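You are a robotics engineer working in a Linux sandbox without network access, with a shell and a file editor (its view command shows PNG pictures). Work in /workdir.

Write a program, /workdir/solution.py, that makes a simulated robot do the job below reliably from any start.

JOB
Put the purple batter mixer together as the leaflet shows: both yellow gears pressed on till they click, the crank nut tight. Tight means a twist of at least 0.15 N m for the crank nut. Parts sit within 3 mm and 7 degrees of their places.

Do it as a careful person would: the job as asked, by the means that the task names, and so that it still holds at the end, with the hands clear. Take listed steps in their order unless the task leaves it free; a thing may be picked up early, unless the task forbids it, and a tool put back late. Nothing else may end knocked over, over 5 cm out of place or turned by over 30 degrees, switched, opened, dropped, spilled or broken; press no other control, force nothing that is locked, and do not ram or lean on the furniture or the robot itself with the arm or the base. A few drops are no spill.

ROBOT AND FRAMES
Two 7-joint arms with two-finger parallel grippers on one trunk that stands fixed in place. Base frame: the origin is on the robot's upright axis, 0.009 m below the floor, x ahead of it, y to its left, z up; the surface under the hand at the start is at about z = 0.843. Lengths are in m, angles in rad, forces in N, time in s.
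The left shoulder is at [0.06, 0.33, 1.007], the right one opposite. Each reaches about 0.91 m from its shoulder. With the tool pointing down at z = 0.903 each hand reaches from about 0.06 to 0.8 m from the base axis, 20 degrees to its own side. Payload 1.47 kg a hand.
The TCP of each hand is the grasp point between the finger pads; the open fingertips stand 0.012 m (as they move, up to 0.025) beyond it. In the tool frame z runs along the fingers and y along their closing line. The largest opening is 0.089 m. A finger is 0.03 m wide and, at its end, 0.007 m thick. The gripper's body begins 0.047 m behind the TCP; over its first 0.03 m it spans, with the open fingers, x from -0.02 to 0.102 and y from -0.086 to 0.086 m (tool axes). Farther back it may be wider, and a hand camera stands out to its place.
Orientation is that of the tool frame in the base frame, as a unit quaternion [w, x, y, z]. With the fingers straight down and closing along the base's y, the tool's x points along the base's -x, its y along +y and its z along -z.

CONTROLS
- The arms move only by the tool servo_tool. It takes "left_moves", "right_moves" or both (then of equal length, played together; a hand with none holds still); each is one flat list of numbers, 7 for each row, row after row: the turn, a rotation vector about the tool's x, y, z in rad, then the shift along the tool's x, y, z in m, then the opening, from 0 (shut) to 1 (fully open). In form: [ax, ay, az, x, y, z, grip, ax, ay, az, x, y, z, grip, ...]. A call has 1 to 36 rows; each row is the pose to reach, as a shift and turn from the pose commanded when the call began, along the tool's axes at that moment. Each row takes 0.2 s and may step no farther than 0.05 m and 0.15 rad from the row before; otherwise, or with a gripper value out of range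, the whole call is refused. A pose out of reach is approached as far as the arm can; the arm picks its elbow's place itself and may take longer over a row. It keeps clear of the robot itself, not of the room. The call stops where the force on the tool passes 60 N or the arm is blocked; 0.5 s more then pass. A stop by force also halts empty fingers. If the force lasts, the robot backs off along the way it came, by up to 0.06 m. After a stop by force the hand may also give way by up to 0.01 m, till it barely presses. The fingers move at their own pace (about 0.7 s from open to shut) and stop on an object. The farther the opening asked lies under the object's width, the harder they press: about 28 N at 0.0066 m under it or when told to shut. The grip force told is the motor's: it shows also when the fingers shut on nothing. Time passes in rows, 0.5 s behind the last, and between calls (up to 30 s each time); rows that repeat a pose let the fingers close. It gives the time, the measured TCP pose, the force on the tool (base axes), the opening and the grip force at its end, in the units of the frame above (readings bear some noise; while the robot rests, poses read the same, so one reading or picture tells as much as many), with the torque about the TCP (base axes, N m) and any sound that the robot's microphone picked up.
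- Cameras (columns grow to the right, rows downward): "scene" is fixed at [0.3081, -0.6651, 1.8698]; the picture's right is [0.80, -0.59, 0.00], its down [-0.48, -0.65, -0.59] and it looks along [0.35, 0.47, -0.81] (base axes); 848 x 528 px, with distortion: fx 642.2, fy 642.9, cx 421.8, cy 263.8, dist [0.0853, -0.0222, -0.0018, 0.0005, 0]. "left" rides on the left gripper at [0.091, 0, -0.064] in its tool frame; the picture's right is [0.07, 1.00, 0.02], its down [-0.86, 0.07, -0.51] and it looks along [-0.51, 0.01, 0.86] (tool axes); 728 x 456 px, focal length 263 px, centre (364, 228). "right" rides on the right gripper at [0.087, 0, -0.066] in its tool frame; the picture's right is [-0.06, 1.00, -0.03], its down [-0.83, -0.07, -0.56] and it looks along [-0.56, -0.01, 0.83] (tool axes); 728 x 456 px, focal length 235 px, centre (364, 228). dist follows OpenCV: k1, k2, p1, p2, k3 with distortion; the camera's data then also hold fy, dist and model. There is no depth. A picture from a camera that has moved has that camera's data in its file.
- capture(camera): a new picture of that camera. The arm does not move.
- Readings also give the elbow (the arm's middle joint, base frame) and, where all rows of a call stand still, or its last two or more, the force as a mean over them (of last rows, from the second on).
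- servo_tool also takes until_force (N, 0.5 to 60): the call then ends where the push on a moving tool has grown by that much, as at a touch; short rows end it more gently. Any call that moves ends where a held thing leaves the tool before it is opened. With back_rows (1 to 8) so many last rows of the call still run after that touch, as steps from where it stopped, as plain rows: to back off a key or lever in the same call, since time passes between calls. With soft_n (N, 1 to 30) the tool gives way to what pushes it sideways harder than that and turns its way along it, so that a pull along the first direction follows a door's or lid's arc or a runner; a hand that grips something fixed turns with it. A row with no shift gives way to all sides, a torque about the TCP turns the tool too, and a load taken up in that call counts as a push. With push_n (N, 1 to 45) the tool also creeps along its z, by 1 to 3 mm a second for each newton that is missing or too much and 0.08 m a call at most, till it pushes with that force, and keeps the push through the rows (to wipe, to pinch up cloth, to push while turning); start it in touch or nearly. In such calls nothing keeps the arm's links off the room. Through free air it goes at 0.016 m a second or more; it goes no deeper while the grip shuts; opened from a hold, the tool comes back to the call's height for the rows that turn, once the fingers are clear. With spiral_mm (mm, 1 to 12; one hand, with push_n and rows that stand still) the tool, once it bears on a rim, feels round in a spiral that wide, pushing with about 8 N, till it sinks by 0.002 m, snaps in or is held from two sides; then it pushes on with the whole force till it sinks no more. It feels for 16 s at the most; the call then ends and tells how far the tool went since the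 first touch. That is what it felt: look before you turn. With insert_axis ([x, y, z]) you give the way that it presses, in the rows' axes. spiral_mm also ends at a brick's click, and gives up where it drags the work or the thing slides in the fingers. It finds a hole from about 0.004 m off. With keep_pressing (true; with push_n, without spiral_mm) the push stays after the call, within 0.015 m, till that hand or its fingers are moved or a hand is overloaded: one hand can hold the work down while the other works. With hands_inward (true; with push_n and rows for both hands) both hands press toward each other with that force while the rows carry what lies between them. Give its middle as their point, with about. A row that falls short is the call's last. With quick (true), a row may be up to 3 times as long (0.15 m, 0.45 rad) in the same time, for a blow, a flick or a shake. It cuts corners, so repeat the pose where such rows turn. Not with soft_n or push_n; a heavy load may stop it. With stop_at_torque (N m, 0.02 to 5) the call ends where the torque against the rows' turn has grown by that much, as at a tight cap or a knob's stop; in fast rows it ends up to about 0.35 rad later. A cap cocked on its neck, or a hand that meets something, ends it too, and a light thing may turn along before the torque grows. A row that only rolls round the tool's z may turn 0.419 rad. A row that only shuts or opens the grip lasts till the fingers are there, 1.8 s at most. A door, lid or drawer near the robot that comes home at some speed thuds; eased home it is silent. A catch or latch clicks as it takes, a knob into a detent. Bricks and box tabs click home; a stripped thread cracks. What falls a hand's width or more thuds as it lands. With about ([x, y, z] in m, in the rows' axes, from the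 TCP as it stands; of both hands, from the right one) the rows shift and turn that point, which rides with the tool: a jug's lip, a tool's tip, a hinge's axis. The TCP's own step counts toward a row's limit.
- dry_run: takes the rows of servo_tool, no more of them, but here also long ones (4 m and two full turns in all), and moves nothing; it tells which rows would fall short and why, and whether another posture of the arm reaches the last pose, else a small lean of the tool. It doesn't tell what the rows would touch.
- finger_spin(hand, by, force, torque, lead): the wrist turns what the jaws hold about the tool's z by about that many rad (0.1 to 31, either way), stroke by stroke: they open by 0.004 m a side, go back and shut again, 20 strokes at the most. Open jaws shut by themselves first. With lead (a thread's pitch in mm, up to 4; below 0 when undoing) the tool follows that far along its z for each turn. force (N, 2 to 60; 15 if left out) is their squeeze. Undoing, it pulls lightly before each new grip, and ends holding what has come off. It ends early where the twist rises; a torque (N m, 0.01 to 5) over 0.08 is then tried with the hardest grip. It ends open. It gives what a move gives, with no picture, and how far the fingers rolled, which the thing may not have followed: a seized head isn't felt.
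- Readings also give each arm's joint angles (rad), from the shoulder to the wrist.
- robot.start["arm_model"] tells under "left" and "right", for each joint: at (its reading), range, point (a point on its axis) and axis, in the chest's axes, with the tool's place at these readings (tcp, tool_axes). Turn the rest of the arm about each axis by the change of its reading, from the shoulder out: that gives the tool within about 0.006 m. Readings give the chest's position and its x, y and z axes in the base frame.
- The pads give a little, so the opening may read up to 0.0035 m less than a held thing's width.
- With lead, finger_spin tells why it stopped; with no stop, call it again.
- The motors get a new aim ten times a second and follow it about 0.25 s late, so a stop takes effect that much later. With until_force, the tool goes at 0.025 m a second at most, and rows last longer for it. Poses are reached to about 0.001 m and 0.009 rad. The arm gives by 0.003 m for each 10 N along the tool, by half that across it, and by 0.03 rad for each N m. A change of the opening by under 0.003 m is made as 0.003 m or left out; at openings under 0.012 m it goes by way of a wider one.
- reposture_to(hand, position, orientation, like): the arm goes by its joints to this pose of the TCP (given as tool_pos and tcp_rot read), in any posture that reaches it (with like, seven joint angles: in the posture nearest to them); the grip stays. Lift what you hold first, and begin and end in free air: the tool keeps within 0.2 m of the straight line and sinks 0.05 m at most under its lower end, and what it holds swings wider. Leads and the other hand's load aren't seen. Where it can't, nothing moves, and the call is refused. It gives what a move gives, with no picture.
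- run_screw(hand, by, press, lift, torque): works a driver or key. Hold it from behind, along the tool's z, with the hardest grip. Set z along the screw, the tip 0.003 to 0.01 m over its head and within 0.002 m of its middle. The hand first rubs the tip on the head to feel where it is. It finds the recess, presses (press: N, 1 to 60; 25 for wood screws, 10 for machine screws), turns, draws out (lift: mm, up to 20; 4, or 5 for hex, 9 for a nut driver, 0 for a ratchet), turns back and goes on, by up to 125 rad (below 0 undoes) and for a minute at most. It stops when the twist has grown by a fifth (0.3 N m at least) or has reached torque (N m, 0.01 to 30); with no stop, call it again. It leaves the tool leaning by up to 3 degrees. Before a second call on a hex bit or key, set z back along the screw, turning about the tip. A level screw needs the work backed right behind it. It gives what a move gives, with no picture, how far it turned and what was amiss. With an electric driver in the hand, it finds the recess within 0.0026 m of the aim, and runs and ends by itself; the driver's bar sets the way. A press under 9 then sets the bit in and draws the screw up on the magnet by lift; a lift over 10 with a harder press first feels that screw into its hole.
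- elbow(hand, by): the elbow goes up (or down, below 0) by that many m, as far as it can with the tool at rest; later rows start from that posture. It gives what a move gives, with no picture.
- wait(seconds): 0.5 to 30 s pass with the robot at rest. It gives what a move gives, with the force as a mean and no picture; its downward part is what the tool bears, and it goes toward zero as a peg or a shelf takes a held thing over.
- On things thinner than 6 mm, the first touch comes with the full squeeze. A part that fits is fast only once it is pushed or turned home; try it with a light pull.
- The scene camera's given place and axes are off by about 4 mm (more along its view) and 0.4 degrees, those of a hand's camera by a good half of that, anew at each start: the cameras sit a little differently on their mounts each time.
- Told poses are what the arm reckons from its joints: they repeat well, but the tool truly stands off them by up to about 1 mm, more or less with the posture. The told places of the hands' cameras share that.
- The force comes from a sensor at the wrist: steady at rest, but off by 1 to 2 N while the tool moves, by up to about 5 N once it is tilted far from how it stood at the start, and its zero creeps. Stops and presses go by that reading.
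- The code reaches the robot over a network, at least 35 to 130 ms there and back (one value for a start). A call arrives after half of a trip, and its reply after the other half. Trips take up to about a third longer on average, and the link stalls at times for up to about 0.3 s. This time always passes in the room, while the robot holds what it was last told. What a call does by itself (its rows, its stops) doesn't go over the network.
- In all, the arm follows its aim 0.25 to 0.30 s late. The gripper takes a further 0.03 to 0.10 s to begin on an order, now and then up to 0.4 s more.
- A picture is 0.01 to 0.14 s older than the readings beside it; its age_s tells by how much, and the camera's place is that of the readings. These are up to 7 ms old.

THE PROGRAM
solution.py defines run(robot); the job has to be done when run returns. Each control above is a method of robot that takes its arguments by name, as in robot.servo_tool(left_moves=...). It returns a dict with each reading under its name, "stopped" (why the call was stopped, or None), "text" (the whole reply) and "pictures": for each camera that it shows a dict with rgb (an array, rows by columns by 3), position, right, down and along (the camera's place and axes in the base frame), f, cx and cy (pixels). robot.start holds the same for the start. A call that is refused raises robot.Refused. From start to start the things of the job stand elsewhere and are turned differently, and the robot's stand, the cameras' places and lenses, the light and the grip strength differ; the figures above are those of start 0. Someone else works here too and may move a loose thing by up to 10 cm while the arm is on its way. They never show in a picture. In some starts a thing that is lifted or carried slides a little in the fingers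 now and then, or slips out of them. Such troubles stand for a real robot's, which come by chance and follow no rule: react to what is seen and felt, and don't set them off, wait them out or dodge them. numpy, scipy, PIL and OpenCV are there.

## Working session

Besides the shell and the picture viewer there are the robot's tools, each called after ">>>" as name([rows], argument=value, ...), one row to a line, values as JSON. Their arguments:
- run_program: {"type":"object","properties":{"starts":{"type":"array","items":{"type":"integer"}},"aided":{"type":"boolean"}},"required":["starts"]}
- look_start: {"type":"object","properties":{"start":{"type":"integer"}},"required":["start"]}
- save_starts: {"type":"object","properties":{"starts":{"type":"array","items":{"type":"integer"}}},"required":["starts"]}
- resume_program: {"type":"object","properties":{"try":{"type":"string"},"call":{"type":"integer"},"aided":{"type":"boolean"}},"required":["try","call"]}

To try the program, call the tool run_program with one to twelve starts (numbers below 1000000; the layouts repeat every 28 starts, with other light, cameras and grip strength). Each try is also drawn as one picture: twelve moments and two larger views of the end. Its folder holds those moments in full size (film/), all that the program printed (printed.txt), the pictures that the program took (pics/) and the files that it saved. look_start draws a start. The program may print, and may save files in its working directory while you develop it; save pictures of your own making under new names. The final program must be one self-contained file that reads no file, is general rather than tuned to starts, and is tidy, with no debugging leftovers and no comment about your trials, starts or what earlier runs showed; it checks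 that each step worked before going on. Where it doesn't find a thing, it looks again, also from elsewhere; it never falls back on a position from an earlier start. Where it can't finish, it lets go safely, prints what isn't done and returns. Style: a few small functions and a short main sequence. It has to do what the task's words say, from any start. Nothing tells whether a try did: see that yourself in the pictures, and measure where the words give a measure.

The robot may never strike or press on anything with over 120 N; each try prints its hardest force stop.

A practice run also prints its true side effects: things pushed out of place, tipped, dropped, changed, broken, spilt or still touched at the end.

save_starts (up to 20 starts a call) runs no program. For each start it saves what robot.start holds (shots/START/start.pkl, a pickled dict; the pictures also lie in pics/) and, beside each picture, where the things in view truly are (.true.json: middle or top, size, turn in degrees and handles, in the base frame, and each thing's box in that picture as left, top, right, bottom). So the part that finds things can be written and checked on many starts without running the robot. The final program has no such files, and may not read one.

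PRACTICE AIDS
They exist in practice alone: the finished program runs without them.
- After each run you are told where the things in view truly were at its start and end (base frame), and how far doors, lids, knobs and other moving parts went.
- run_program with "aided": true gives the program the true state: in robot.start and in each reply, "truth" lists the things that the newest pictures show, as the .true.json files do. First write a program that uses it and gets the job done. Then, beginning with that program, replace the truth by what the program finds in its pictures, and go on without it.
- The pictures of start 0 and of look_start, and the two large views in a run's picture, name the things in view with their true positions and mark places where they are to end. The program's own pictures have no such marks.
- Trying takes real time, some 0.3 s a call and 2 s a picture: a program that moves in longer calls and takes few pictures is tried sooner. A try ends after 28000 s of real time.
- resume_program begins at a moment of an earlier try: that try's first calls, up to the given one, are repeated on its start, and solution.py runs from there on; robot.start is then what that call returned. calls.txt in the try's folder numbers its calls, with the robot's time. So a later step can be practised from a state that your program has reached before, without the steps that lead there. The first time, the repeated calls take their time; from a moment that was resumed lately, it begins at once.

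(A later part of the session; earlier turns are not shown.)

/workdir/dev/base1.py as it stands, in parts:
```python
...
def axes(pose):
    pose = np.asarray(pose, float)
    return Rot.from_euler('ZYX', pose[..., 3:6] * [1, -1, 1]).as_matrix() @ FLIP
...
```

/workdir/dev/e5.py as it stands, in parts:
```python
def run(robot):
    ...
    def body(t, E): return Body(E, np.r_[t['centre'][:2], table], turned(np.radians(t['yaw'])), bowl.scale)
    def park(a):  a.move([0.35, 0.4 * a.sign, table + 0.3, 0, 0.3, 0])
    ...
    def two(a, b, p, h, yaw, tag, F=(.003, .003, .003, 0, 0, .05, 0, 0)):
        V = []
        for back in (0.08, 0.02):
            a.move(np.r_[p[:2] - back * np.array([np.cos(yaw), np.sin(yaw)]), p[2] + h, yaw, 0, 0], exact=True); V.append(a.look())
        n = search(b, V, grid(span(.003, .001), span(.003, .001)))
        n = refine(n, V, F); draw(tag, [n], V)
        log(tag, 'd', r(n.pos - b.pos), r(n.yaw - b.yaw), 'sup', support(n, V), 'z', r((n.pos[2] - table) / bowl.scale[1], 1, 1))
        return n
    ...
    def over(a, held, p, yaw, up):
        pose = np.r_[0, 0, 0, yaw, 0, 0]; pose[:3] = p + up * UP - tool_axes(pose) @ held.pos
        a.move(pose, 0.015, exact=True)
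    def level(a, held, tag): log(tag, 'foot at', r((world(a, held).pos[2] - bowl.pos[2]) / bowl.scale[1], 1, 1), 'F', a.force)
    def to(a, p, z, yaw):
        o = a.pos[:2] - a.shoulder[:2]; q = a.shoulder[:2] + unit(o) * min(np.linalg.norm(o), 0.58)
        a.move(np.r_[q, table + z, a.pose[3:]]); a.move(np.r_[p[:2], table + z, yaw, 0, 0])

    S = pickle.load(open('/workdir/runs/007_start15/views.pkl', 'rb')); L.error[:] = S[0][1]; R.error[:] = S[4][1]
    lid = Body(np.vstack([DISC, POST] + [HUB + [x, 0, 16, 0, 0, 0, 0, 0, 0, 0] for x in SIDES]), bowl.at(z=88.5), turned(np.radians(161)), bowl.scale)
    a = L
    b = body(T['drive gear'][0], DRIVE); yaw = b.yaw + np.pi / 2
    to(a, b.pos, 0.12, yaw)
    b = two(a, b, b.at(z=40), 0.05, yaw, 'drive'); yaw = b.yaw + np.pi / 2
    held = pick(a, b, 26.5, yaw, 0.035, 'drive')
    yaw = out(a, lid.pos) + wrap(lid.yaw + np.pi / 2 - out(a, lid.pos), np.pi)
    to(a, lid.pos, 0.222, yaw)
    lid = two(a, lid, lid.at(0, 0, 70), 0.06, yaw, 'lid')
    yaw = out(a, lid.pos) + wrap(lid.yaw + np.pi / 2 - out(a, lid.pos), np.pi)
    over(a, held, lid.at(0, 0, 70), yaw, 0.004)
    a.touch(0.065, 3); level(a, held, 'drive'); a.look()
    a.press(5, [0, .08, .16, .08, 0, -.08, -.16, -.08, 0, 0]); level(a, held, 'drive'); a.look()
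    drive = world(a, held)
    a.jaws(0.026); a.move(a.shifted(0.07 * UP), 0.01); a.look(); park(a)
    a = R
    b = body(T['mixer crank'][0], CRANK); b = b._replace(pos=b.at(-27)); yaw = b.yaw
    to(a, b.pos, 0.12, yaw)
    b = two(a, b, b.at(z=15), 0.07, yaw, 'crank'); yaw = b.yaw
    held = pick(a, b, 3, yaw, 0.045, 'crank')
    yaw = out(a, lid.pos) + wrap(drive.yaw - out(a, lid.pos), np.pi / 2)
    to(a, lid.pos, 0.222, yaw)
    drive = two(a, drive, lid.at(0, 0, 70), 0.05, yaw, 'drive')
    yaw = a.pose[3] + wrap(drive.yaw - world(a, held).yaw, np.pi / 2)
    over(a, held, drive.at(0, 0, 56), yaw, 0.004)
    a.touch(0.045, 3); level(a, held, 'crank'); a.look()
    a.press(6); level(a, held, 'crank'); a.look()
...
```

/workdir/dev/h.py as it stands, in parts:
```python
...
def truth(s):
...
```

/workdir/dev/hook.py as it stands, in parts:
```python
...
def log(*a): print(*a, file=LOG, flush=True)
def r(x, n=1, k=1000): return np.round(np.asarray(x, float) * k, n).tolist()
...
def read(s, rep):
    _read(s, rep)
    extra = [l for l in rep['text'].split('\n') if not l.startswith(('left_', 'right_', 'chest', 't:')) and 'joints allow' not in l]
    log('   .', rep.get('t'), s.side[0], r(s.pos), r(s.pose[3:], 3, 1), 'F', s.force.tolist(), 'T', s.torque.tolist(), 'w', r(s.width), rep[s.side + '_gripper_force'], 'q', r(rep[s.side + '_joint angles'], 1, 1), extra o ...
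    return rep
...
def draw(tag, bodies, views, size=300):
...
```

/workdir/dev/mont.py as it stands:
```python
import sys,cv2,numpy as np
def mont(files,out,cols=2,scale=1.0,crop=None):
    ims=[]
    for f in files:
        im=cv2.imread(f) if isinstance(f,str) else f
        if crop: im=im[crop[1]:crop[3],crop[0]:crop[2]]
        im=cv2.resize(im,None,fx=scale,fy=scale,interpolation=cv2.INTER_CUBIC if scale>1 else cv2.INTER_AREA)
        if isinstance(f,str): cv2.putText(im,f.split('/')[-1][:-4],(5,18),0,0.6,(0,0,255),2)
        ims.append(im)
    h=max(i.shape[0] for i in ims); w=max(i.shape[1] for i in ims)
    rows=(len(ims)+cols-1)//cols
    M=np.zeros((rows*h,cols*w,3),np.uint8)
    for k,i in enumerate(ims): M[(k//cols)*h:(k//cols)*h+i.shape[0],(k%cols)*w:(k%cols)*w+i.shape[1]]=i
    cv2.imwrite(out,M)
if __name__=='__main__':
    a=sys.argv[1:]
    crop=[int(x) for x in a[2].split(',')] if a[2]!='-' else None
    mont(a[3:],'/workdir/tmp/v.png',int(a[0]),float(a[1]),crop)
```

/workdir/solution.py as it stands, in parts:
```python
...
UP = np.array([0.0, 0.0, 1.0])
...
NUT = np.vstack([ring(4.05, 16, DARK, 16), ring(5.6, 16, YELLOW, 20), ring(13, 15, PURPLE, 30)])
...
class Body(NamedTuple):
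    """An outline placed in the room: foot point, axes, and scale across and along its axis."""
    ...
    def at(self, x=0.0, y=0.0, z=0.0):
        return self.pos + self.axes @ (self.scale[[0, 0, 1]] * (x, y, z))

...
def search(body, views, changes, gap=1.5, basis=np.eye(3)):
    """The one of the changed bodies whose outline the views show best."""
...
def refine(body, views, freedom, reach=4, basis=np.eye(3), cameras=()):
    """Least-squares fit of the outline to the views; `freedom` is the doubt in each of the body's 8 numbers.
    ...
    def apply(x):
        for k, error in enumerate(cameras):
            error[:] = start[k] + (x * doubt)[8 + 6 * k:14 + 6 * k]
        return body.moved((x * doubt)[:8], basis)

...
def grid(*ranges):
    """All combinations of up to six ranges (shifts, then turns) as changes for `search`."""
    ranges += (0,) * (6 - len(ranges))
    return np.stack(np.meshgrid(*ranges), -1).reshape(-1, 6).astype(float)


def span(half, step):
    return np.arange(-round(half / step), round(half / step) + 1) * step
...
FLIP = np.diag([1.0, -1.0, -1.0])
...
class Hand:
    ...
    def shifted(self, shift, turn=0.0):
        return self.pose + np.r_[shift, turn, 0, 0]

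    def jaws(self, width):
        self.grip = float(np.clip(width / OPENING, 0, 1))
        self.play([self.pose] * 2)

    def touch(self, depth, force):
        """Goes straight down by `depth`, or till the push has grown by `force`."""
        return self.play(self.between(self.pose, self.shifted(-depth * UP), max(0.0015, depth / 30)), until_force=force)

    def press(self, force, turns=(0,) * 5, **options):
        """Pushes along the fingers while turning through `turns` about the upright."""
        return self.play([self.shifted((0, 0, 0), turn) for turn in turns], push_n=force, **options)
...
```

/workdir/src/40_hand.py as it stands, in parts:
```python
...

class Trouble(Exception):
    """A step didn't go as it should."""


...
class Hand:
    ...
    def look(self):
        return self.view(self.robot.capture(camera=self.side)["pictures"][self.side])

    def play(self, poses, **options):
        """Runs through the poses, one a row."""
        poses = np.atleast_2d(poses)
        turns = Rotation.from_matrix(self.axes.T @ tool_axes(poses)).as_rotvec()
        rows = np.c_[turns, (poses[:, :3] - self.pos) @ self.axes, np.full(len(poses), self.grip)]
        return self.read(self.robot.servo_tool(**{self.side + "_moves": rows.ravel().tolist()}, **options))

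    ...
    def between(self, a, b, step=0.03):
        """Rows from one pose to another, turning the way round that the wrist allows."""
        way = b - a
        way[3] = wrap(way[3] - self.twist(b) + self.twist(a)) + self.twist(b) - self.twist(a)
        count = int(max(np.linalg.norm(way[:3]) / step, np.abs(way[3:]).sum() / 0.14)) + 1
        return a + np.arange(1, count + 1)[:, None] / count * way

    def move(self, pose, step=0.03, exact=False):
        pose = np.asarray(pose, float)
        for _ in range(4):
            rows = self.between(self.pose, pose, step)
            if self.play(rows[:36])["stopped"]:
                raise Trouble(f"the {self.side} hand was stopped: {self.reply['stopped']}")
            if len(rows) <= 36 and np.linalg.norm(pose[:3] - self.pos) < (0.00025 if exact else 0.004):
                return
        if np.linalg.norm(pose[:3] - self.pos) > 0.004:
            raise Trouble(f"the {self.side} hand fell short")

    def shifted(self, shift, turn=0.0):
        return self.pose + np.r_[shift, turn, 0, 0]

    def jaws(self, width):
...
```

```bash
cd /workdir && python3 - <<'E'
s=open('src/40_hand.py').read()
old=s[s.index("    def move(self"):s.index("    def shifted")]
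new='''    def move(self, pose, step=0.03, exact=False):
        """An exact move ends with a small drop and turn, since the arm lets errors under 1 mm and 0.5 degrees be."""
        pose = np.asarray(pose, float)
        for _ in range(4):
            rows = self.between(self.pose, pose + exact * NUDGE, step)
            rows = np.vstack([rows, pose]) if exact else rows
            if self.play(rows[:36])["stopped"]:
                raise Trouble(f"the {self.side} hand was stopped: {self.reply['stopped']}")
            if len(rows) <= 36 and np.linalg.norm(pose[:3] - self.pos) < (0.00025 if exact else 0.004):
                return
        if np.linalg.norm(pose[:3] - self.pos) > 0.004:
            raise Trouble(f"the {self.side} hand fell short")

'''
s=s.replace(old,new).replace("class Trouble","NUDGE = np.array([0, 0, 0.003, 0.03, 0, 0])\n\n\nclass Trouble")
open('src/40_hand.py','w').write(s)
s=open('dev/e5.py').read()
s=s.replace("""    b = two(a, b, b.at(z=15), 0.07, yaw, 'crank')""","""    v = a.look(); b = search(b, [v], grid(span(.1, .002), span(.1, .002), 0, 0, 0, span(0.6, 0.1)), gap=3); b = refine(b, [v], (.003, .003, 0, 0, 0, .1, 0, 0)); draw('crank0', [b], [v]); yaw = b.yaw
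    b = two(a, b, b.at(z=15), 0.07, yaw, 'crank')""")
open('dev/e5.py','w').write(s)
E
cat src/*.py dev/e5.py dev/hook.py > solution.py; grep -v "^   \." runs/011_start15/log.txt; ls runs/011_start15/pics | tail -12; python3 dev/mont.py 2 0.8 - $(ls runs/011_start15/pics/*.png | tail -6)
```

```text
drive d [-1.0, -0.3, -0.5] 3.7 sup 0.838301516692223 z -0.5
drive in hand [0.5, -0.4, -0.1] [-0.4, -1.0, -12.6] sup 0.43959210510226215
lid d [-0.3, -0.5, 0.1] 6.1 sup 0.9028187795567024 z 88.6
drive foot at 107.5 F [0.5 0.2 0.6]
drive foot at 107.5 F [0.2 0.5 4.4]
crank d [-1.7, 0.7, 1.1] 7.1 sup 0.7810404286873786 z 1.1
crank in hand [0.4, -0.1, -0.0] [-2.0, -4.2, -4.0] sup 0.40288012849055493
cpu 0.64317924
346_left.json
346_left.png
348_left.json
348_left.png
353_left.json
353_left.png
361_right.json
361_right.png
366_right.json
366_right.png
379_right.json
379_right.png
```

View /workdir/tmp/v.png

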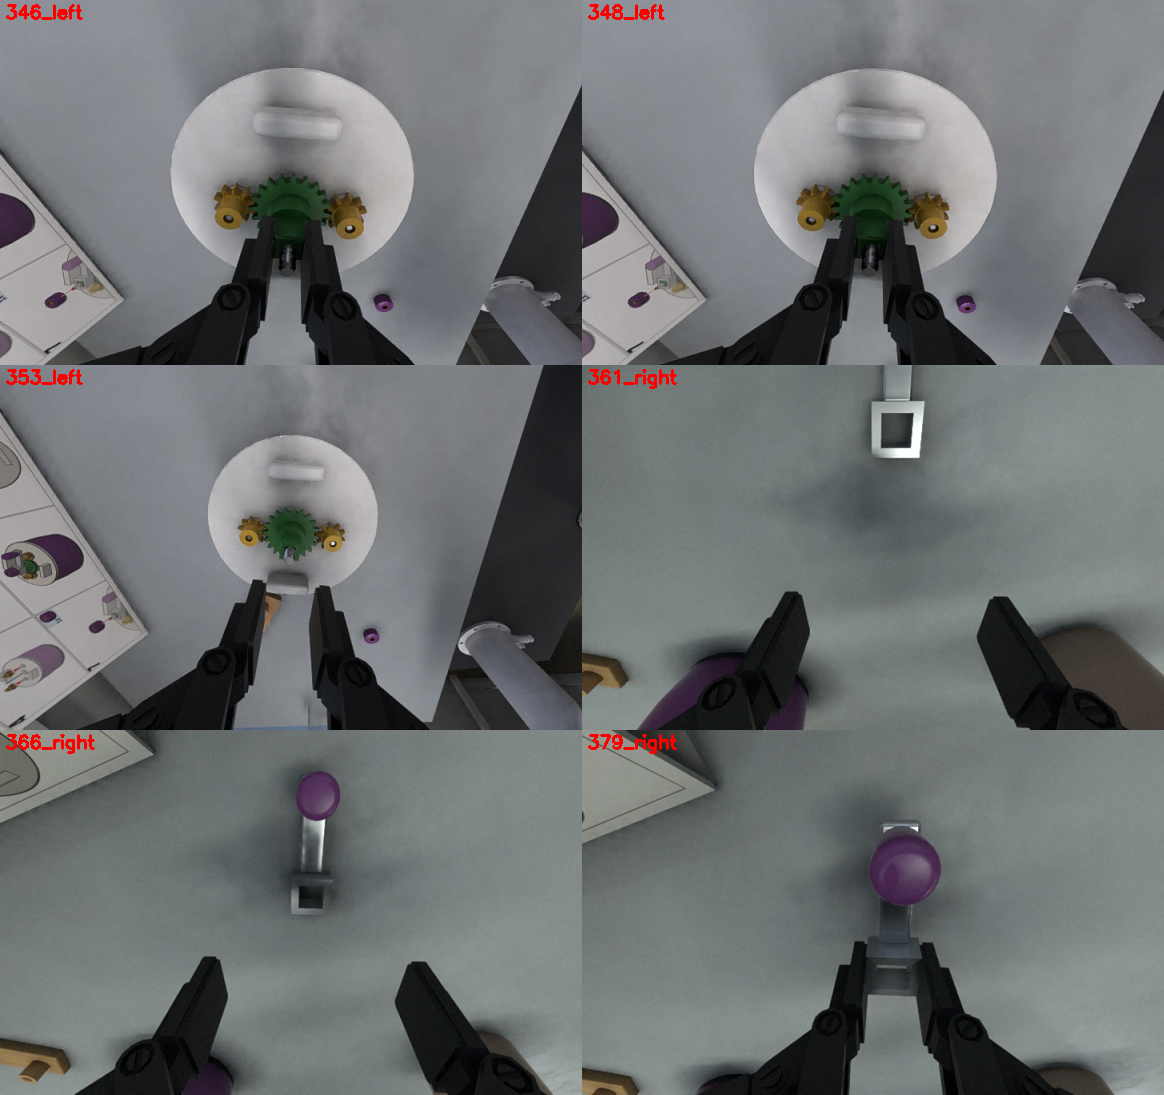

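```bash
cd /workdir && tail -8 runs/011_start15/log.txt | cut -c1-400; grep -n "drive in hand" -A22 runs/011_start15/log.txt | cut -c1-150; tail -5 runs/011_start15/calls.txt
```

```text
   . 414.4 r [668.0, -448.5, 880.1] [-0.384, -0.005, 0.007] F [-0.1, -0.3, 0.6] T [0.05, -0.01, 0.01] w 44.8 0.2 q [0.1, 0.6, -0.4, 1.5, 0.3, 1.1, 0.0] 
   . 415.3 r [666.8, -448.1, 880.1] [-0.376, 0.003, -0.004] F [-0.1, -0.1, 0.1] T [0.02, -0.02, 0.01] w 44.8 0.0 q [0.1, 0.6, -0.4, 1.5, 0.2, 1.1, 0.0] 
   . 416.1 r [667.7, -448.6, 880.2] [-0.376, 0.003, -0.004] F [-0.1, 0.0, 0.1] T [0.0, -0.01, 0.0] w 44.8 0.1 q [0.1, 0.6, -0.4, 1.5, 0.2, 1.1, 0.0] 
   . 417.5 r [667.3, -448.9, 880.1] [-0.374, 0.004, 0.003] F [-0.2, 0.4, 0.4] T [-0.02, -0.03, 0.02] w 26.8 27.7 q [0.1, 0.6, -0.4, 1.5, 0.3, 1.1, 0.0] 
   . 419.6 r [667.5, -448.7, 909.2] [-0.374, 0.004, 0.003] F [0.1, -0.2, -0.3] T [0.04, 0.03, 0.01] w 26.8 28.4 q [0.1, 0.6, -0.4, 1.4, 0.2, 1.2, 0.0] 
crank in hand [0.4, -0.1, -0.0] [-2.0, -4.2, -4.0] sup 0.40288012849055493
   . 420.9 r [643.5, -443.2, 1014.0] [-0.376, 0.007, 0.005] F [0.1, -0.3, 0.2] T [0.05, 0.02, 0.0] w 0.0 20.5 q [0.1, 0.4, -0.4, 1.4, 0.2, 1.4, 0.1] ['stopped in row 4 (right hand): the held thing left the tool; the commanded pose is now the measured one']
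cpu 0.64317924
25:drive in hand [0.5, -0.4, -0.1] [-0.4, -1.0, -12.6] sup 0.43959210510226215
26-   . 358.4 l [603.9, 129.6, 1073.4] [-0.016, -0.008, -0.002] F [0.5, 0.3, 0.2] T [-0.06, 0.08, -0.02] w 16.4 27.8 q [0.3, 0.4, 0.0, 1.2, -0.0, 1.5,
27-   . 361.7 l [457.0, -175.6, 1071.9] [-1.902, 0.001, 0.002] F [0.8, 0.3, 0.0] T [-0.06, 0.11, -0.01] w 16.4 27.9 q [0.8, 0.8, 0.4, 0.6, -0.3, 1.8, 
28-   . 363.0 l [480.9, -100.5, 1073.5] [-1.902, 0.001, 0.002] F [0.5, 0.1, 0.2] T [-0.02, 0.08, -0.02] w 16.4 28.1 q [0.5, 0.5, 0.4, 1.1, -0.2, 1.6, 
29-   . 363.8 l [482.6, -100.4, 1072.2] [-1.902, 0.003, 0.0] F [0.5, 0.1, 0.1] T [-0.03, 0.09, -0.02] w 16.4 27.5 q [0.5, 0.5, 0.4, 1.1, -0.2, 1.6, -1
30-   . 364.6 l [481.7, -100.3, 1073.1] [-1.902, -0.008, 0.003] F [0.4, 0.2, -0.3] T [-0.04, 0.05, -0.02] w 16.4 27.7 q [0.5, 0.5, 0.4, 1.1, -0.2, 1.6
31-   . 365.4 l [482.1, -100.0, 1072.8] [-1.902, 0.003, 0.0] F [0.5, 0.1, 0.0] T [-0.03, 0.08, -0.02] w 16.4 27.9 q [0.5, 0.5, 0.4, 1.1, -0.2, 1.6, -1
32-   . 366.7 l [462.5, -157.6, 1072.9] [-1.905, -0.001, -0.002] F [0.8, 0.5, 0.0] T [-0.09, 0.15, -0.02] w 16.4 27.1 q [0.7, 0.7, 0.4, 0.7, -0.3, 1.7
33-   . 367.5 l [462.5, -157.5, 1072.8] [-1.905, -0.001, -0.002] F [0.5, 0.1, 0.1] T [-0.04, 0.08, -0.02] w 16.4 28.0 q [0.7, 0.7, 0.4, 0.7, -0.3, 1.7
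34-   . 368.2 l [462.0, -156.1, 1072.9] [-1.905, -0.001, -0.002] F [0.5, 0.1, 0.0] T [-0.03, 0.09, -0.01] w 16.4 28.2 q [0.7, 0.7, 0.4, 0.8, -0.3, 1.7
35-   . 369.0 l [462.4, -157.3, 1072.6] [-1.902, -0.001, -0.002] F [0.4, 0.1, 0.1] T [-0.03, 0.07, -0.02] w 16.4 27.9 q [0.7, 0.7, 0.4, 0.8, -0.3, 1.7
36-lid d [-0.3, -0.5, 0.1] 6.1 sup 0.9028187795567024 z 88.6
37-   . 370.1 l [457.1, -176.6, 1069.5] [-1.895, 0.009, 0.006] F [0.5, 0.2, 0.2] T [-0.05, 0.08, -0.02] w 16.4 27.6 q [0.8, 0.8, 0.4, 0.6, -0.3, 1.7, 
38-   . 371.0 l [455.5, -175.1, 1070.3] [-1.893, -0.001, -0.002] F [0.4, 0.2, 0.0] T [-0.03, 0.06, -0.02] w 16.4 27.9 q [0.8, 0.8, 0.4, 0.6, -0.3, 1.8
39-   . 371.8 l [456.5, -176.7, 1069.8] [-1.895, -0.001, -0.002] F [0.6, 0.2, 0.2] T [-0.04, 0.09, -0.02] w 16.4 27.5 q [0.8, 0.8, 0.4, 0.5, -0.3, 1.8
40-   . 372.5 l [456.6, -176.6, 1069.5] [-1.893, -0.001, -0.002] F [0.5, 0.0, 0.0] T [-0.01, 0.07, -0.02] w 16.4 28.1 q [0.8, 0.8, 0.4, 0.5, -0.3, 1.8
41-   . 378.8 l [456.5, -175.8, 1013.6] [-1.902, -0.004, -0.002] F [0.5, 0.2, 0.6] T [-0.02, 0.06, -0.01] w 16.4 28.1 q [0.7, 0.7, 0.4, 1.0, -0.3, 1.5
42-drive foot at 107.5 F [0.5 0.2 0.6]
43-   . 381.4 l [456.7, -176.0, 1013.6] [-1.902, -0.0, 0.003] F [0.2, 0.5, 4.4] T [0.04, 0.1, -0.03] w 16.4 28.0 q [0.7, 0.7, 0.4, 1.0, -0.3, 1.5, -0.
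44-drive foot at 107.5 F [0.2 0.5 4.4]
45-   . 383.1 l [456.7, -175.9, 1013.6] [-1.902, -0.002, 0.001] F [0.4, 0.0, 0.4] T [-0.02, 0.06, -0.02] w 25.6 0.0 q [0.7, 0.7, 0.4, 1.0, -0.3, 1.5, 
46-   . 386.9 l [455.1, -175.5, 1079.3] [-1.902, 0.0, 0.007] F [0.4, 0.0, 0.3] T [-0.01, 0.06, -0.03] w 25.6 0.1 q [1.1, 0.9, -0.9, 0.4, 0.7, 1.9, -1.
47-   . 387.6 l [454.9, -175.2, 1080.5] [-1.902, 0.005, 0.007] F [0.7, 0.2, 0.4] T [-0.04, 0.1, -0.02] w 25.6 0.1 q [1.1, 0.9, -0.8, 0.4, 0.7, 1.9, -1
335 416.1 s servo_tool
336 417.5 s servo_tool
337 419.6 s servo_tool
338 419.7 s capture
339 420.9 s servo_tool
```

View /workdir/runs/011_start15/film.png

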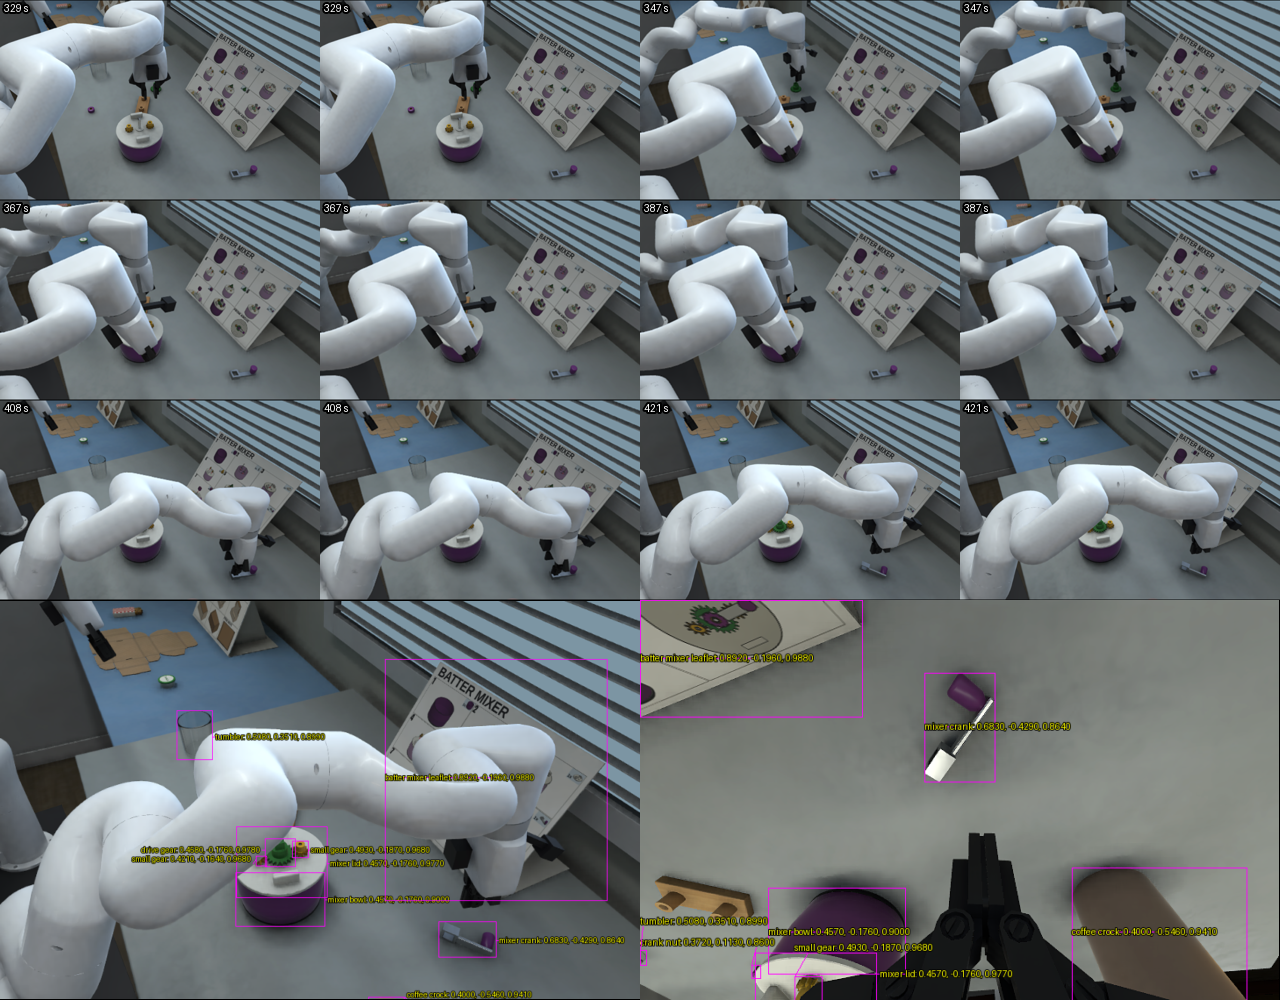

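```bash
cd /workdir
cat src/*.py dev/e5.py dev/hook.py > solution.py; grep -n NUDGE solution.py
```

```text
280:NUDGE = np.array([0, 0, 0.003, 0.03, 0, 0])
346:            rows = self.between(self.pose, pose + exact * NUDGE, step)
```

>>> resume_program(try="007_start15", call=265, aided=true)

```text
start 15: the program crashed; ended at 492 s after 127 calls; force stops 0; side effects: bm nut is still touched; picture: runs/012_start15/film.png
truly, at the start (base frame, m): mixer bowl middle [0.456, -0.176, 0.9], turned 160.0 degrees; wire beater middle [0.665, -0.161, 0.912], turned -135.0 degrees; wire beater middle [0.543, 0.165, 0.912], turned -111.0 degrees; mixer lid middle [0.67, -0.311, 0.887], turned 172.0 degrees; drive gear middle [0.694, 0.097, 0.872], turned -91.0 degrees; mixer crank middle [0.696, -0.46, 0.87], turned -22.0 degrees; small gear middle [0.502, -0.346, 0.862], turned -67.0 degrees; small gear middle [0.448, 0.042, 0.862], turned -136.0 degrees; crank nut middle [0.372, 0.113, 0.86], turned 12.0 degrees; beater holder middle [0.578, 0.021, 0.867], turned -128.0 degrees; tumbler middle [0.508, 0.351, 0.899], turned 100.0 degrees; coffee crock middle [0.4, -0.546, 0.941], turned 160.0 degrees
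truly, at the end (base frame, m): mixer bowl middle [0.457, -0.176, 0.9], turned 160.0 degrees; mixer lid middle [0.457, -0.176, 0.977], turned 162.0 degrees; drive gear middle [0.457, -0.176, 0.978], turned 161.0 degrees; mixer crank middle [0.486, -0.186, 1.001], turned -19.0 degrees; small gear middle [0.493, -0.188, 0.968], turned -45.0 degrees; small gear middle [0.421, -0.165, 0.968], turned 99.0 degrees; crank nut middle [0.444, -0.193, 1.051], turned 123.0 degrees; coffee crock middle [0.4, -0.546, 0.941], turned 160.0 degrees; beater holder middle [0.578, 0.021, 0.867], turned -128.0 degrees
Traceback (most recent call last):
  File "solution.py", line 479, in run
    try: _run(robot)
         ~~~~^^^^^^^
  File "solution.py", line 441, in run
    lid = two(a, lid, lid.at(0, 0, 70), 0.05, yaw, 'lid')
  File "solution.py", line 381, in two
    a.move(np.r_[p[:2] - back * np.array([np.cos(yaw), np.sin(yaw)]), p[2] + h, yaw, 0, 0], exact=True); V.append(a.look())
    ~~~~~~^^^^^^^^^^^^^^^^^^^^^^^^^^^^^^^^^^^^^^^^^^^^^^^^^^^^^^^^^^^^^^^^^^^^^^^^^^^^^^^^^^^^^^^^^^^^^
  File "solution.py", line 353, in move
    raise Trouble(f"the {self.side} hand fell short")
<run_path>.Trouble: the left hand fell short
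```

```bash
cd /workdir && grep -v "^   \." runs/012_start15/log.txt; grep -n "crank d " -A22 runs/012_start15/log.txt | cut -c1-70; tail -3 runs/012_start15/log.txt | cut -c1-330; tail -12 runs/012_start15/calls.txt
```

```text
drive d [-0.7, -0.4, 0.1] 3.9 sup 0.8526785714285714 z 0.1
drive in hand [-0.1, -0.1, -0.1] [-0.5, -1.7, 0.8] sup 0.4626069168458761
lid d [-0.3, -0.5, 0.2] 6.6 sup 0.9062593216964842 z 88.7
drive foot at 104.2 F [0.4 0.  0.7]
drive foot at 104.2 F [0.5 1.3 4.3]
crank d [1.0, 0.5, 1.1] -8.7 sup 0.7357073461020545 z 1.1
crank in hand [0.4, -0.2, 0.0] [-1.8, -0.6, -1.6] sup 0.4063962226609981
drive d [0.2, 1.6, 0.2] -1.3 sup 0.47648460933361875 z 104.4
crank foot at 143.2 F [ 0.1 -0.2  0.8]
crank foot at 134.9 F [ 0.2 -0.2  0. ]
nut d [-0.9, 0.3, -0.4] -0.0 sup 0.985714434303659 z -0.4
nut in hand [0.8, 0.2, -0.1] [0.3, -7.6, 0.1] sup 0.8611543165704424
cpu 2.968733739
58:crank d [1.0, 0.5, 1.1] -8.7 sup 0.7357073461020545 z 1.1
59-   . 416.4 r [648.1, -441.6, 936.1] [-0.376, -0.0, 0.0] F [0.0, 0.1
60-   . 417.4 r [667.7, -448.7, 935.7] [-0.392, -0.002, -0.002] F [0.2
61-   . 418.3 r [667.0, -448.4, 936.5] [-0.384, 0.001, 0.004] F [-0.1,
62-   . 419.3 r [668.5, -448.3, 936.1] [-0.387, -0.0, 0.0] F [0.0, -0.
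63-   . 420.3 r [666.7, -448.8, 935.3] [-0.387, -0.0, 0.0] F [0.0, -0.
64-   . 422.2 r [667.8, -448.2, 881.0] [-0.39, 0.004, -0.001] F [0.1, 
65-   . 423.2 r [667.1, -448.5, 879.6] [-0.389, -0.006, -0.001] F [0.1
66-   . 424.2 r [668.0, -447.9, 880.3] [-0.387, 0.0, -0.002] F [0.1, -
67-   . 425.1 r [667.8, -449.3, 880.5] [-0.387, 0.003, 0.007] F [-0.2,
68-   . 426.3 r [667.9, -449.2, 880.5] [-0.387, 0.003, 0.007] F [0.1, 
69-   . 427.7 r [667.9, -449.3, 910.7] [-0.387, 0.003, 0.007] F [0.1, 
70-crank in hand [0.4, -0.2, 0.0] [-1.8, -0.6, -1.6] sup 0.40639622266
71-   . 429.6 r [628.7, -441.2, 1072.4] [-0.389, 0.001, 0.004] F [0.5,
72-   . 432.3 r [455.2, -176.6, 1072.7] [-0.33, -0.006, -0.003] F [0.1
73-   . 433.7 r [380.0, -151.2, 1063.3] [-0.327, 0.008, 0.001] F [0.1,
74-   . 434.7 r [380.5, -149.9, 1062.4] [-0.332, -0.0, 0.002] F [0.1, 
75-   . 435.6 r [379.7, -150.9, 1063.5] [-0.33, -0.002, 0.002] F [0.0,
76-   . 436.6 r [380.3, -149.9, 1063.1] [-0.338, -0.002, 0.002] F [0.2
77-   . 437.9 r [437.3, -170.8, 1063.0] [-0.33, 0.0, -0.002] F [-0.3, 
78-   . 438.8 r [436.5, -169.5, 1063.2] [-0.33, 0.0, -0.002] F [0.1, -
79-   . 439.8 r [436.5, -169.9, 1063.1] [-0.334, -0.002, -0.0] F [0.1,
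80-   . 440.8 r [436.6, -169.8, 1063.4] [-0.332, 0.004, -0.001] F [0.1
   . 491.0 l [443.9, -191.3, 1070.6] [1.098, -0.006, -0.006] F [0.5, -0.2, 0.4] T [0.01, 0.09, -0.02] w 28.1 27.9 q [0.9, 0.9, 0.3, 0.4, -0.3, 1.9, 2.1] ['left hand out of reach, approached as far as the arm can: row 1 (row 1: the arm is stretched; short by 0.017 m and 0.0 rad)']
   . 491.8 l [442.9, -193.0, 1069.9] [1.098, -0.006, -0.006] F [0.6, -0.1, 0.1] T [0.0, 0.09, -0.02] w 28.1 28.0 q [0.9, 0.9, 0.3, 0.4, -0.3, 1.8, 2.1] ['left hand out of reach, approached as far as the arm can: row 1 (row 1: the arm is stretched; short by 0.018 m and 0.0 rad)']
cpu 2.968733739
381 478.9 s servo_tool
382 479.9 s servo_tool
383 480.9 s servo_tool
384 482.2 s servo_tool
385 483.6 s servo_tool
386 483.7 s capture
387 485.5 s servo_tool
388 488.6 s servo_tool
389 489.4 s servo_tool
390 490.2 s servo_tool
391 491.0 s servo_tool
392 491.8 s servo_tool
```

```bash
cd /workdir && python3 - <<'E'
s=open('dev/e5.py').read()
i=s.index("    a = L\n    b = body(T['drive gear']")
s=s[:i]+'''    a = R
    P, A = a.pos.copy(), a.axes.copy(); rng = np.random.default_rng(0)
    def step(rv, sh, n=1):
        nonlocal P, A
        a.read(robot.servo_tool(right_moves=[float(x) for k in range(1, n + 1) for x in (*np.multiply(rv, k / n), *np.multiply(sh, k / n), 0.4)]))
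        P = P + A @ sh; A = A @ Rotation.from_rotvec(rv).as_matrix()
        log('ERR', r(a.pos - P), r(Rotation.from_matrix(a.axes @ A.T).as_rotvec()), 'q', a.reply['right_joint angles'])
    for k in range(12): step([0, 0, 0], [0.0003, 0, 0])
    for k in range(10): step([0, 0, 0.003], [0, 0, 0])
    for k in range(6):
        rv, sh = rng.normal(size=3) * 0.03, rng.normal(size=3) * 0.01
        step(rv, sh); step(-rv, -Rotation.from_rotvec(-rv).apply(sh))
    a = L; a.grip = 0
    held = Body(NUT, np.array([0.0006, 0, 0.028]), FLIP, bowl.scale)
    yaw = a.pose[3]
    over(a, held, lid.at(0, 0, 70), yaw, 0.02)
    v = a.look(); lid = refine(lid, [v], (.003, .003, .0005, 0, 0, .05, 0, 0)); draw('lid', [lid], [v]); log('lid', r(lid.pos))
    over(a, held, lid.at(0, 0, 70), yaw, 0.004)
    a.touch(0.02, 3); level(a, held, 'nut'); a.look()
    a.press(5, -np.arange(1, 15) * 0.3, stop_at_torque=0.15); level(a, held, 'nut'); a.look()
    for k in range(4):
        a.read(robot.finger_spin(hand=a.side, by=20, force=15, torque=0.25, lead=2)); level(a, held, 'nut'); a.look()
        if a.reply['stopped']: break
    a.jaws(0.04); a.move(a.shifted(0.04 * UP), 0.01); a.look(); park(a)
'''
open('dev/e6.py','w').write(s)
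E
cat src/*.py dev/e6.py dev/hook.py > solution.py
```

```text
(no output)
```

>>> resume_program(try="012_start15", call=388, aided=true)

```text
start 15: the program ran to its end; ended at 664 s after 55 calls; force stops 0; side effects: none; picture: runs/013_start15/film.png
truly, at the start (base frame, m): mixer bowl middle [0.456, -0.176, 0.9], turned 160.0 degrees; wire beater middle [0.665, -0.161, 0.912], turned -135.0 degrees; wire beater middle [0.543, 0.165, 0.912], turned -111.0 degrees; mixer lid middle [0.67, -0.311, 0.887], turned 172.0 degrees; drive gear middle [0.694, 0.097, 0.872], turned -91.0 degrees; mixer crank middle [0.696, -0.46, 0.87], turned -22.0 degrees; small gear middle [0.502, -0.346, 0.862], turned -67.0 degrees; small gear middle [0.448, 0.042, 0.862], turned -136.0 degrees; crank nut middle [0.372, 0.113, 0.86], turned 12.0 degrees; beater holder middle [0.578, 0.021, 0.867], turned -128.0 degrees; tumbler middle [0.508, 0.351, 0.899], turned 100.0 degrees; coffee crock middle [0.4, -0.546, 0.941], turned 160.0 degrees
truly, at the end (base frame, m): mixer bowl middle [0.458, -0.175, 0.9], turned 129.0 degrees; wire beater middle [0.437, -0.145, 0.917], turned -141.0 degrees; mixer lid middle [0.458, -0.175, 0.977], turned 122.0 degrees; drive gear middle [0.459, -0.175, 0.978], turned 116.0 degrees; mixer crank middle [0.472, -0.202, 1.0], turned -64.0 degrees; small gear middle [0.478, -0.207, 0.968], turned -85.0 degrees; small gear middle [0.439, -0.144, 0.968], turned 64.0 degrees; crank nut middle [0.458, -0.175, 1.008], turned -24.0 degrees; coffee crock middle [0.4, -0.546, 0.941], turned 160.0 degrees
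```

```bash
cd /workdir && d=$(ls -d runs/* | tail -1); grep "^ERR" $d/log.txt; grep -v "^ERR" $d/log.txt | grep -v "^   \. [0-9.]* r" | cut -c1-600 | tail -28
```

```text
ERR [-0.4, 0.3, -0.1] [-2.0, 0.0, -0.3] q [0.422, -0.911, -0.358, 2.234, -0.335, 1.482, 0.14]
ERR [0.3, -0.3, 0.0] [0.0, 2.0, -0.0] q [0.422, -0.908, -0.36, 2.232, -0.335, 1.48, 0.14]
ERR [-0.1, -0.2, -0.1] [0.0, 2.0, -0.0] q [0.422, -0.908, -0.36, 2.232, -0.335, 1.48, 0.14]
ERR [-0.3, -0.2, -0.2] [-2.0, 0.0, -0.3] q [0.422, -0.908, -0.36, 2.232, -0.335, 1.48, 0.14]
ERR [-0.0, 0.6, 0.9] [-2.0, 0.0, -0.3] q [0.424, -0.904, -0.358, 2.229, -0.333, 1.48, 0.14]
ERR [0.5, -0.3, 0.5] [0.0, 2.0, -0.0] q [0.424, -0.902, -0.36, 2.227, -0.333, 1.478, 0.14]
ERR [0.2, -0.3, 0.5] [-2.0, 0.0, -0.3] q [0.424, -0.902, -0.36, 2.227, -0.333, 1.478, 0.14]
ERR [-0.1, -0.3, 0.4] [0.0, 0.0, 0.0] q [0.424, -0.902, -0.36, 2.227, -0.333, 1.478, 0.14]
ERR [-0.4, -0.3, 0.3] [-2.0, 2.0, -0.3] q [0.424, -0.902, -0.36, 2.227, -0.333, 1.478, 0.14]
ERR [0.1, -0.4, 0.4] [0.0, 2.0, -0.0] q [0.424, -0.899, -0.361, 2.225, -0.333, 1.477, 0.138]
ERR [-0.3, -0.3, 0.3] [0.0, 2.0, -0.0] q [0.424, -0.899, -0.361, 2.225, -0.333, 1.477, 0.138]
ERR [-0.0, 0.4, 0.1] [-2.0, 2.0, -0.3] q [0.424, -0.897, -0.36, 2.225, -0.333, 1.477, 0.14]
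ERR [0.1, 0.4, 0.0] [-0.9, 2.0, 2.9] q [0.424, -0.897, -0.36, 2.225, -0.333, 1.477, 0.14]
ERR [0.1, 0.4, 0.1] [-1.8, 2.0, 5.7] q [0.424, -0.897, -0.36, 2.225, -0.333, 1.477, 0.14]
ERR [0.1, 0.4, 0.0] [-4.6, 0.1, 8.3] q [0.424, -0.897, -0.36, 2.225, -0.333, 1.477, 0.14]
ERR [0.1, 0.3, 0.0] [-0.0, 8.0, 1.9] q [0.424, -0.89, -0.361, 2.218, -0.328, 1.482, 0.145]
ERR [0.1, 0.3, 0.1] [-0.9, 8.0, 4.7] q [0.424, -0.89, -0.361, 2.218, -0.328, 1.482, 0.145]
ERR [0.1, 0.3, 0.1] [-1.8, 8.0, 7.6] q [0.424, -0.89, -0.361, 2.22, -0.328, 1.482, 0.145]
ERR [0.1, 0.2, 0.0] [6.4, 2.0, 3.8] q [0.421, -0.894, -0.363, 2.224, -0.325, 1.477, 0.152]
ERR [0.1, 0.3, 0.0] [3.5, 4.0, 6.3] q [0.421, -0.894, -0.363, 2.222, -0.325, 1.477, 0.152]
ERR [0.1, 0.3, 0.0] [2.7, 4.0, 9.2] q [0.421, -0.894, -0.363, 2.222, -0.325, 1.477, 0.152]
ERR [0.1, 0.4, 0.0] [3.3, 4.0, 2.2] q [0.417, -0.892, -0.36, 2.224, -0.325, 1.477, 0.161]
ERR [-0.2, -0.3, 0.1] [-2.9, 8.2, -0.3] q [0.414, -0.881, -0.351, 2.229, -0.316, 1.47, 0.183]
ERR [0.2, -0.1, 0.2] [3.2, 2.0, 2.2] q [0.415, -0.894, -0.36, 2.224, -0.323, 1.475, 0.159]
ERR [0.2, 0.4, -0.0] [0.0, 2.8, 3.0] q [0.414, -0.965, -0.354, 2.278, -0.309, 1.463, 0.145]
ERR [-0.0, -0.3, 0.0] [3.5, 2.0, 0.2] q [0.41, -0.892, -0.358, 2.224, -0.321, 1.475, 0.155]
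ERR [0.1, -0.7, -0.2] [2.1, 0.1, -0.6] q [0.398, -0.902, -0.298, 2.239, -0.358, 1.499, 0.161]
ERR [0.2, 0.3, 0.2] [-3.0, 0.1, 3.3] q [0.405, -0.892, -0.353, 2.225, -0.321, 1.473, 0.152]
ERR [0.3, -0.2, 0.4] [-0.1, 7.2, 4.0] q [0.417, -0.869, -0.36, 2.225, -0.314, 1.422, 0.157]
ERR [-0.1, -0.6, 0.6] [3.2, -2.2, 2.1] q [0.4, -0.894, -0.353, 2.227, -0.318, 1.468, 0.148]
ERR [-0.4, -0.2, 0.1] [-0.1, 5.3, 1.6] q [0.424, -0.932, -0.361, 2.251, -0.314, 1.482, 0.147]
ERR [-0.4, -0.6, 0.3] [1.0, 4.0, 3.9] q [0.417, -0.894, -0.361, 2.222, -0.326, 1.478, 0.157]
ERR [-0.1, 0.2, 0.3] [2.2, 3.1, -0.3] q [0.414, -0.867, -0.354, 2.217, -0.342, 1.468, 0.164]
ERR [0.3, -0.5, 0.1] [1.0, 4.0, 3.9] q [0.415, -0.892, -0.36, 2.222, -0.325, 1.477, 0.155]
   . 489.8 l [456.8, -177.1, 1078.9] [1.094, -0.004, -0.007] F [0.9, -0.4, -0.1] T [0.02, 0.13, -0.02] w 28.8 28.3 q [0.9, 0.9, 0.2, 0.4, -0.2, 1.8, 2.0] 
   . 517.3 l [455.9, -176.4, 1061.9] [1.096, -0.0, 0.0] F [0.7, -0.1, 0.5] T [0.0, 0.1, -0.02] w 28.8 28.2 q [0.9, 0.7, 0.1, 0.7, -0.1, 1.7, 2.0] 
   . 518.3 l [455.7, -176.4, 1061.1] [1.096, -0.002, 0.001] F [0.7, -0.1, 0.5] T [0.0, 0.1, -0.01] w 28.8 27.6 q [0.9, 0.7, 0.1, 0.7, -0.1, 1.7, 2.0] 
   . 519.2 l [455.5, -176.7, 1060.6] [1.089, -0.0, 0.0] F [0.8, -0.1, 0.5] T [0.01, 0.12, -0.02] w 28.8 27.8 q [0.9, 0.7, 0.1, 0.7, -0.1, 1.7, 2.0] 
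   . 520.4 l [456.0, -176.7, 1060.8] [1.098, -0.002, 0.001] F [0.8, -0.1, 0.5] T [0.01, 0.12, -0.02] w 28.8 28.0 q [0.9, 0.7, 0.1, 0.7, -0.1, 1.7, 2.0] 
lid [455.9, -175.7, 941.5]
   . 521.5 l [455.9, -176.0, 1044.5] [1.094, 0.001, -0.003] F [0.8, -0.1, 0.4] T [0.01, 0.12, -0.01] w 28.8 27.6 q [0.8, 0.7, 0.1, 0.8, -0.1, 1.6, 2.0] 
   . 522.6 l [455.4, -176.2, 1044.6] [1.091, 0.001, 0.002] F [0.6, -0.1, 0.2] T [0.0, 0.1, -0.01] w 28.8 28.1 q [0.8, 0.7, 0.1, 0.8, -0.1, 1.6, 2.0] 
   . 523.5 l [455.4, -176.2, 1046.0] [1.094, -0.002, 0.001] F [0.7, -0.1, 0.3] T [0.0, 0.11, -0.02] w 28.8 27.7 q [0.8, 0.7, 0.1, 0.8, -0.1, 1.6, 2.0] 
   . 524.5 l [456.2, -176.1, 1044.5] [1.098, 0.002, -0.001] F [0.7, -0.1, 0.4] T [0.0, 0.1, -0.01] w 28.8 27.7 q [0.8, 0.7, 0.1, 0.8, -0.1, 1.6, 2.0] 
   . 526.5 l [456.4, -175.7, 1038.8] [1.1, -0.0, 0.0] F [1.0, 0.0, 0.8] T [-0.01, 0.12, -0.01] w 28.8 27.9 q [0.8, 0.7, 0.1, 0.9, -0.1, 1.6, 2.0] ["stopped in row 7 (left hand): the force on the tool changed by as much as was asked; the commanded pose now lies on the row's line, as far along as the tool got"]
nut foot at 156.5 F [1.  0.  0.8]
   . 529.9 l [454.5, -176.4, 1037.9] [-3.112, -0.002, 0.0] F [-0.5, 0.8, 4.8] T [0.07, 0.15, 0.01] w 28.8 28.0 q [0.6, 0.8, 0.7, 0.9, -0.5, 1.6, -2.0] 
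nut foot at 155.6 F [-0.5  0.8  4.8]
   . 591.0 l [456.5, -176.6, 1037.4] [2.458, -0.003, 0.008] F [0.6, 0.0, 0.4] T [0.0, 0.09, -0.01] w 43.6 0.1 q [0.6, 0.8, 0.6, 0.9, -0.4, 1.6, -2.8] ['fingers rolled: 16.406', 'strokes: 6']
nut foot at 155.1 F [0.6 0.  0.4]
   . 656.6 l [457.3, -175.3, 1036.6] [-0.299, 0.01, -0.0] F [0.7, 0.0, 0.3] T [0.0, 0.09, -0.02] w 43.2 0.1 q [0.9, 0.7, 0.1, 0.9, -0.1, 1.6, 0.6] ['fingers rolled: 13.16', 'strokes: 7', 'stopped: the twist at the wrist rose to the torque asked for']
nut foot at 154.4 F [0.7 0.  0.3]
   . 657.6 l [457.3, -175.3, 1036.6] [-0.299, 0.01, -0.0] F [0.7, 0.0, 0.3] T [-0.01, 0.1, -0.02] w 40.4 0.1 q [0.9, 0.7, 0.1, 0.9, -0.1, 1.6, 0.6] 
   . 659.2 l [457.7, -175.5, 1076.9] [-0.301, 0.01, -0.002] F [0.5, 0.1, 0.5] T [-0.02, 0.08, -0.02] w 40.4 0.0 q [0.9, 0.8, 0.1, 0.5, -0.1, 1.8, 0.6] 
   . 663.8 l [347.9, 400.5, 1151.0] [0.001, 0.301, 0.004] F [0.1, -0.1, 0.0] T [0.01, 0.02, -0.01] w 40.4 0.1 q [0.4, -0.9, -0.4, 2.2, -0.3, 1.5, 0.1] 
cpu 0.39459048999999996
```

```bash
cd /workdir
python3 - <<'E'
import sys; sys.path.insert(0,'dev')
from h import *
P={'mixer bowl','wire beater','mixer lid','drive gear','mixer crank','small gear','crank nut'}
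H={}
for s in range(28):
    T=truth(s)
    if 'mixer bowl' not in T: print(s,'none'); continue
    tz=T['mixer bowl'][0]['foot_top_z'][0]
    out=[]
    for n,ts in T.items():
        if n in P or n=='beater holder': continue
        for t in ts:
            h=t['foot_top_z'][1]-tz; H.setdefault(n,[]).append(round(h,2))
            d=min((np.hypot(*(np.array(t['centre'][:2])-p['centre'][:2])),m) for m in P if m in T for p in T[m])
            if 'leaflet' not in n: out.append(f"{n}({t['centre'][0]:.2f},{t['centre'][1]:.2f}) h{h:.2f} {d[1].split()[-1]}@{d[0]:.2f}")
    print(s,round(tz,2),'; '.join(out))
print({k:max(v) for k,v in H.items()})
E
```

```text
0 0.84 flour cup(0.49,-0.36) h0.10 gear@0.27
1 0.78 
2 none
3 0.64 coffee crock(0.86,0.40) h0.17 gear@0.17; tall jar(0.49,-0.48) h0.17 lid@0.29
4 0.65 plastic beaker(0.58,0.35) h0.13 beater@0.19; flour cup(0.41,-0.58) h0.09 lid@0.25; pepper mill(0.83,0.37) h0.23 beater@0.18
5 0.72 
6 0.74 stoneware beaker(0.57,-0.42) h0.09 gear@0.14; coffee crock(0.78,0.35) h0.16 gear@0.19
7 0.72 
8 0.72 pepper mill(0.64,-0.44) h0.22 gear@0.17
9 0.78 
10 0.77 tall jar(0.46,-0.47) h0.18 lid@0.27
11 0.8 coffee crock(0.57,0.44) h0.16 beater@0.19; pepper mill(0.51,-0.42) h0.22 crank@0.18
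12 0.74 slotted wooden block(0.49,0.41) h0.15 nut@0.18
13 0.74 
14 0.7 
15 0.85 tumbler(0.51,0.35) h0.10 beater@0.19; coffee crock(0.40,-0.55) h0.18 gear@0.22
16 0.66 tall jar(0.62,-0.13) h0.18 crank@0.17; pepper mill(0.72,0.43) h0.25 beater@0.15
17 0.73 plastic bottle(0.70,-0.38) h0.18 crank@0.12; plastic beaker(0.34,-0.51) h0.13 lid@0.22
18 0.7 plastic beaker(0.56,-0.34) h0.14 nut@0.16
19 0.71 plastic beaker(0.48,-0.45) h0.12 lid@0.26
20 0.65 preserving jar(0.42,-0.45) h0.15 lid@0.23
21 0.84 plastic bottle(0.69,-0.17) h0.20 nut@0.17; tumbler(0.44,-0.44) h0.09 lid@0.24
22 0.73 plastic beaker(0.59,-0.30) h0.12 gear@0.19
23 0.8 tumbler(0.50,0.30) h0.10 beater@0.16
24 0.69 pepper mill(0.26,-0.55) h0.23 lid@0.23; stoneware beaker(0.71,-0.57) h0.09 gear@0.18
25 0.7 tumbler(0.66,0.29) h0.10 gear@0.13; tumbler(0.48,0.50) h0.10 gear@0.20
26 0.81 
27 0.71 
{'flour cup': 0.1, 'coffee crock': 0.18, 'tall jar': 0.18, 'plastic beaker': 0.14, 'pepper mill': 0.25, 'batter mixer leaflet': 0.22, 'stoneware beaker': 0.09, 'slotted wooden block': 0.15, 'tumbler': 0.1, 'plastic bottle': 0.2, 'preserving jar': 0.15}
```

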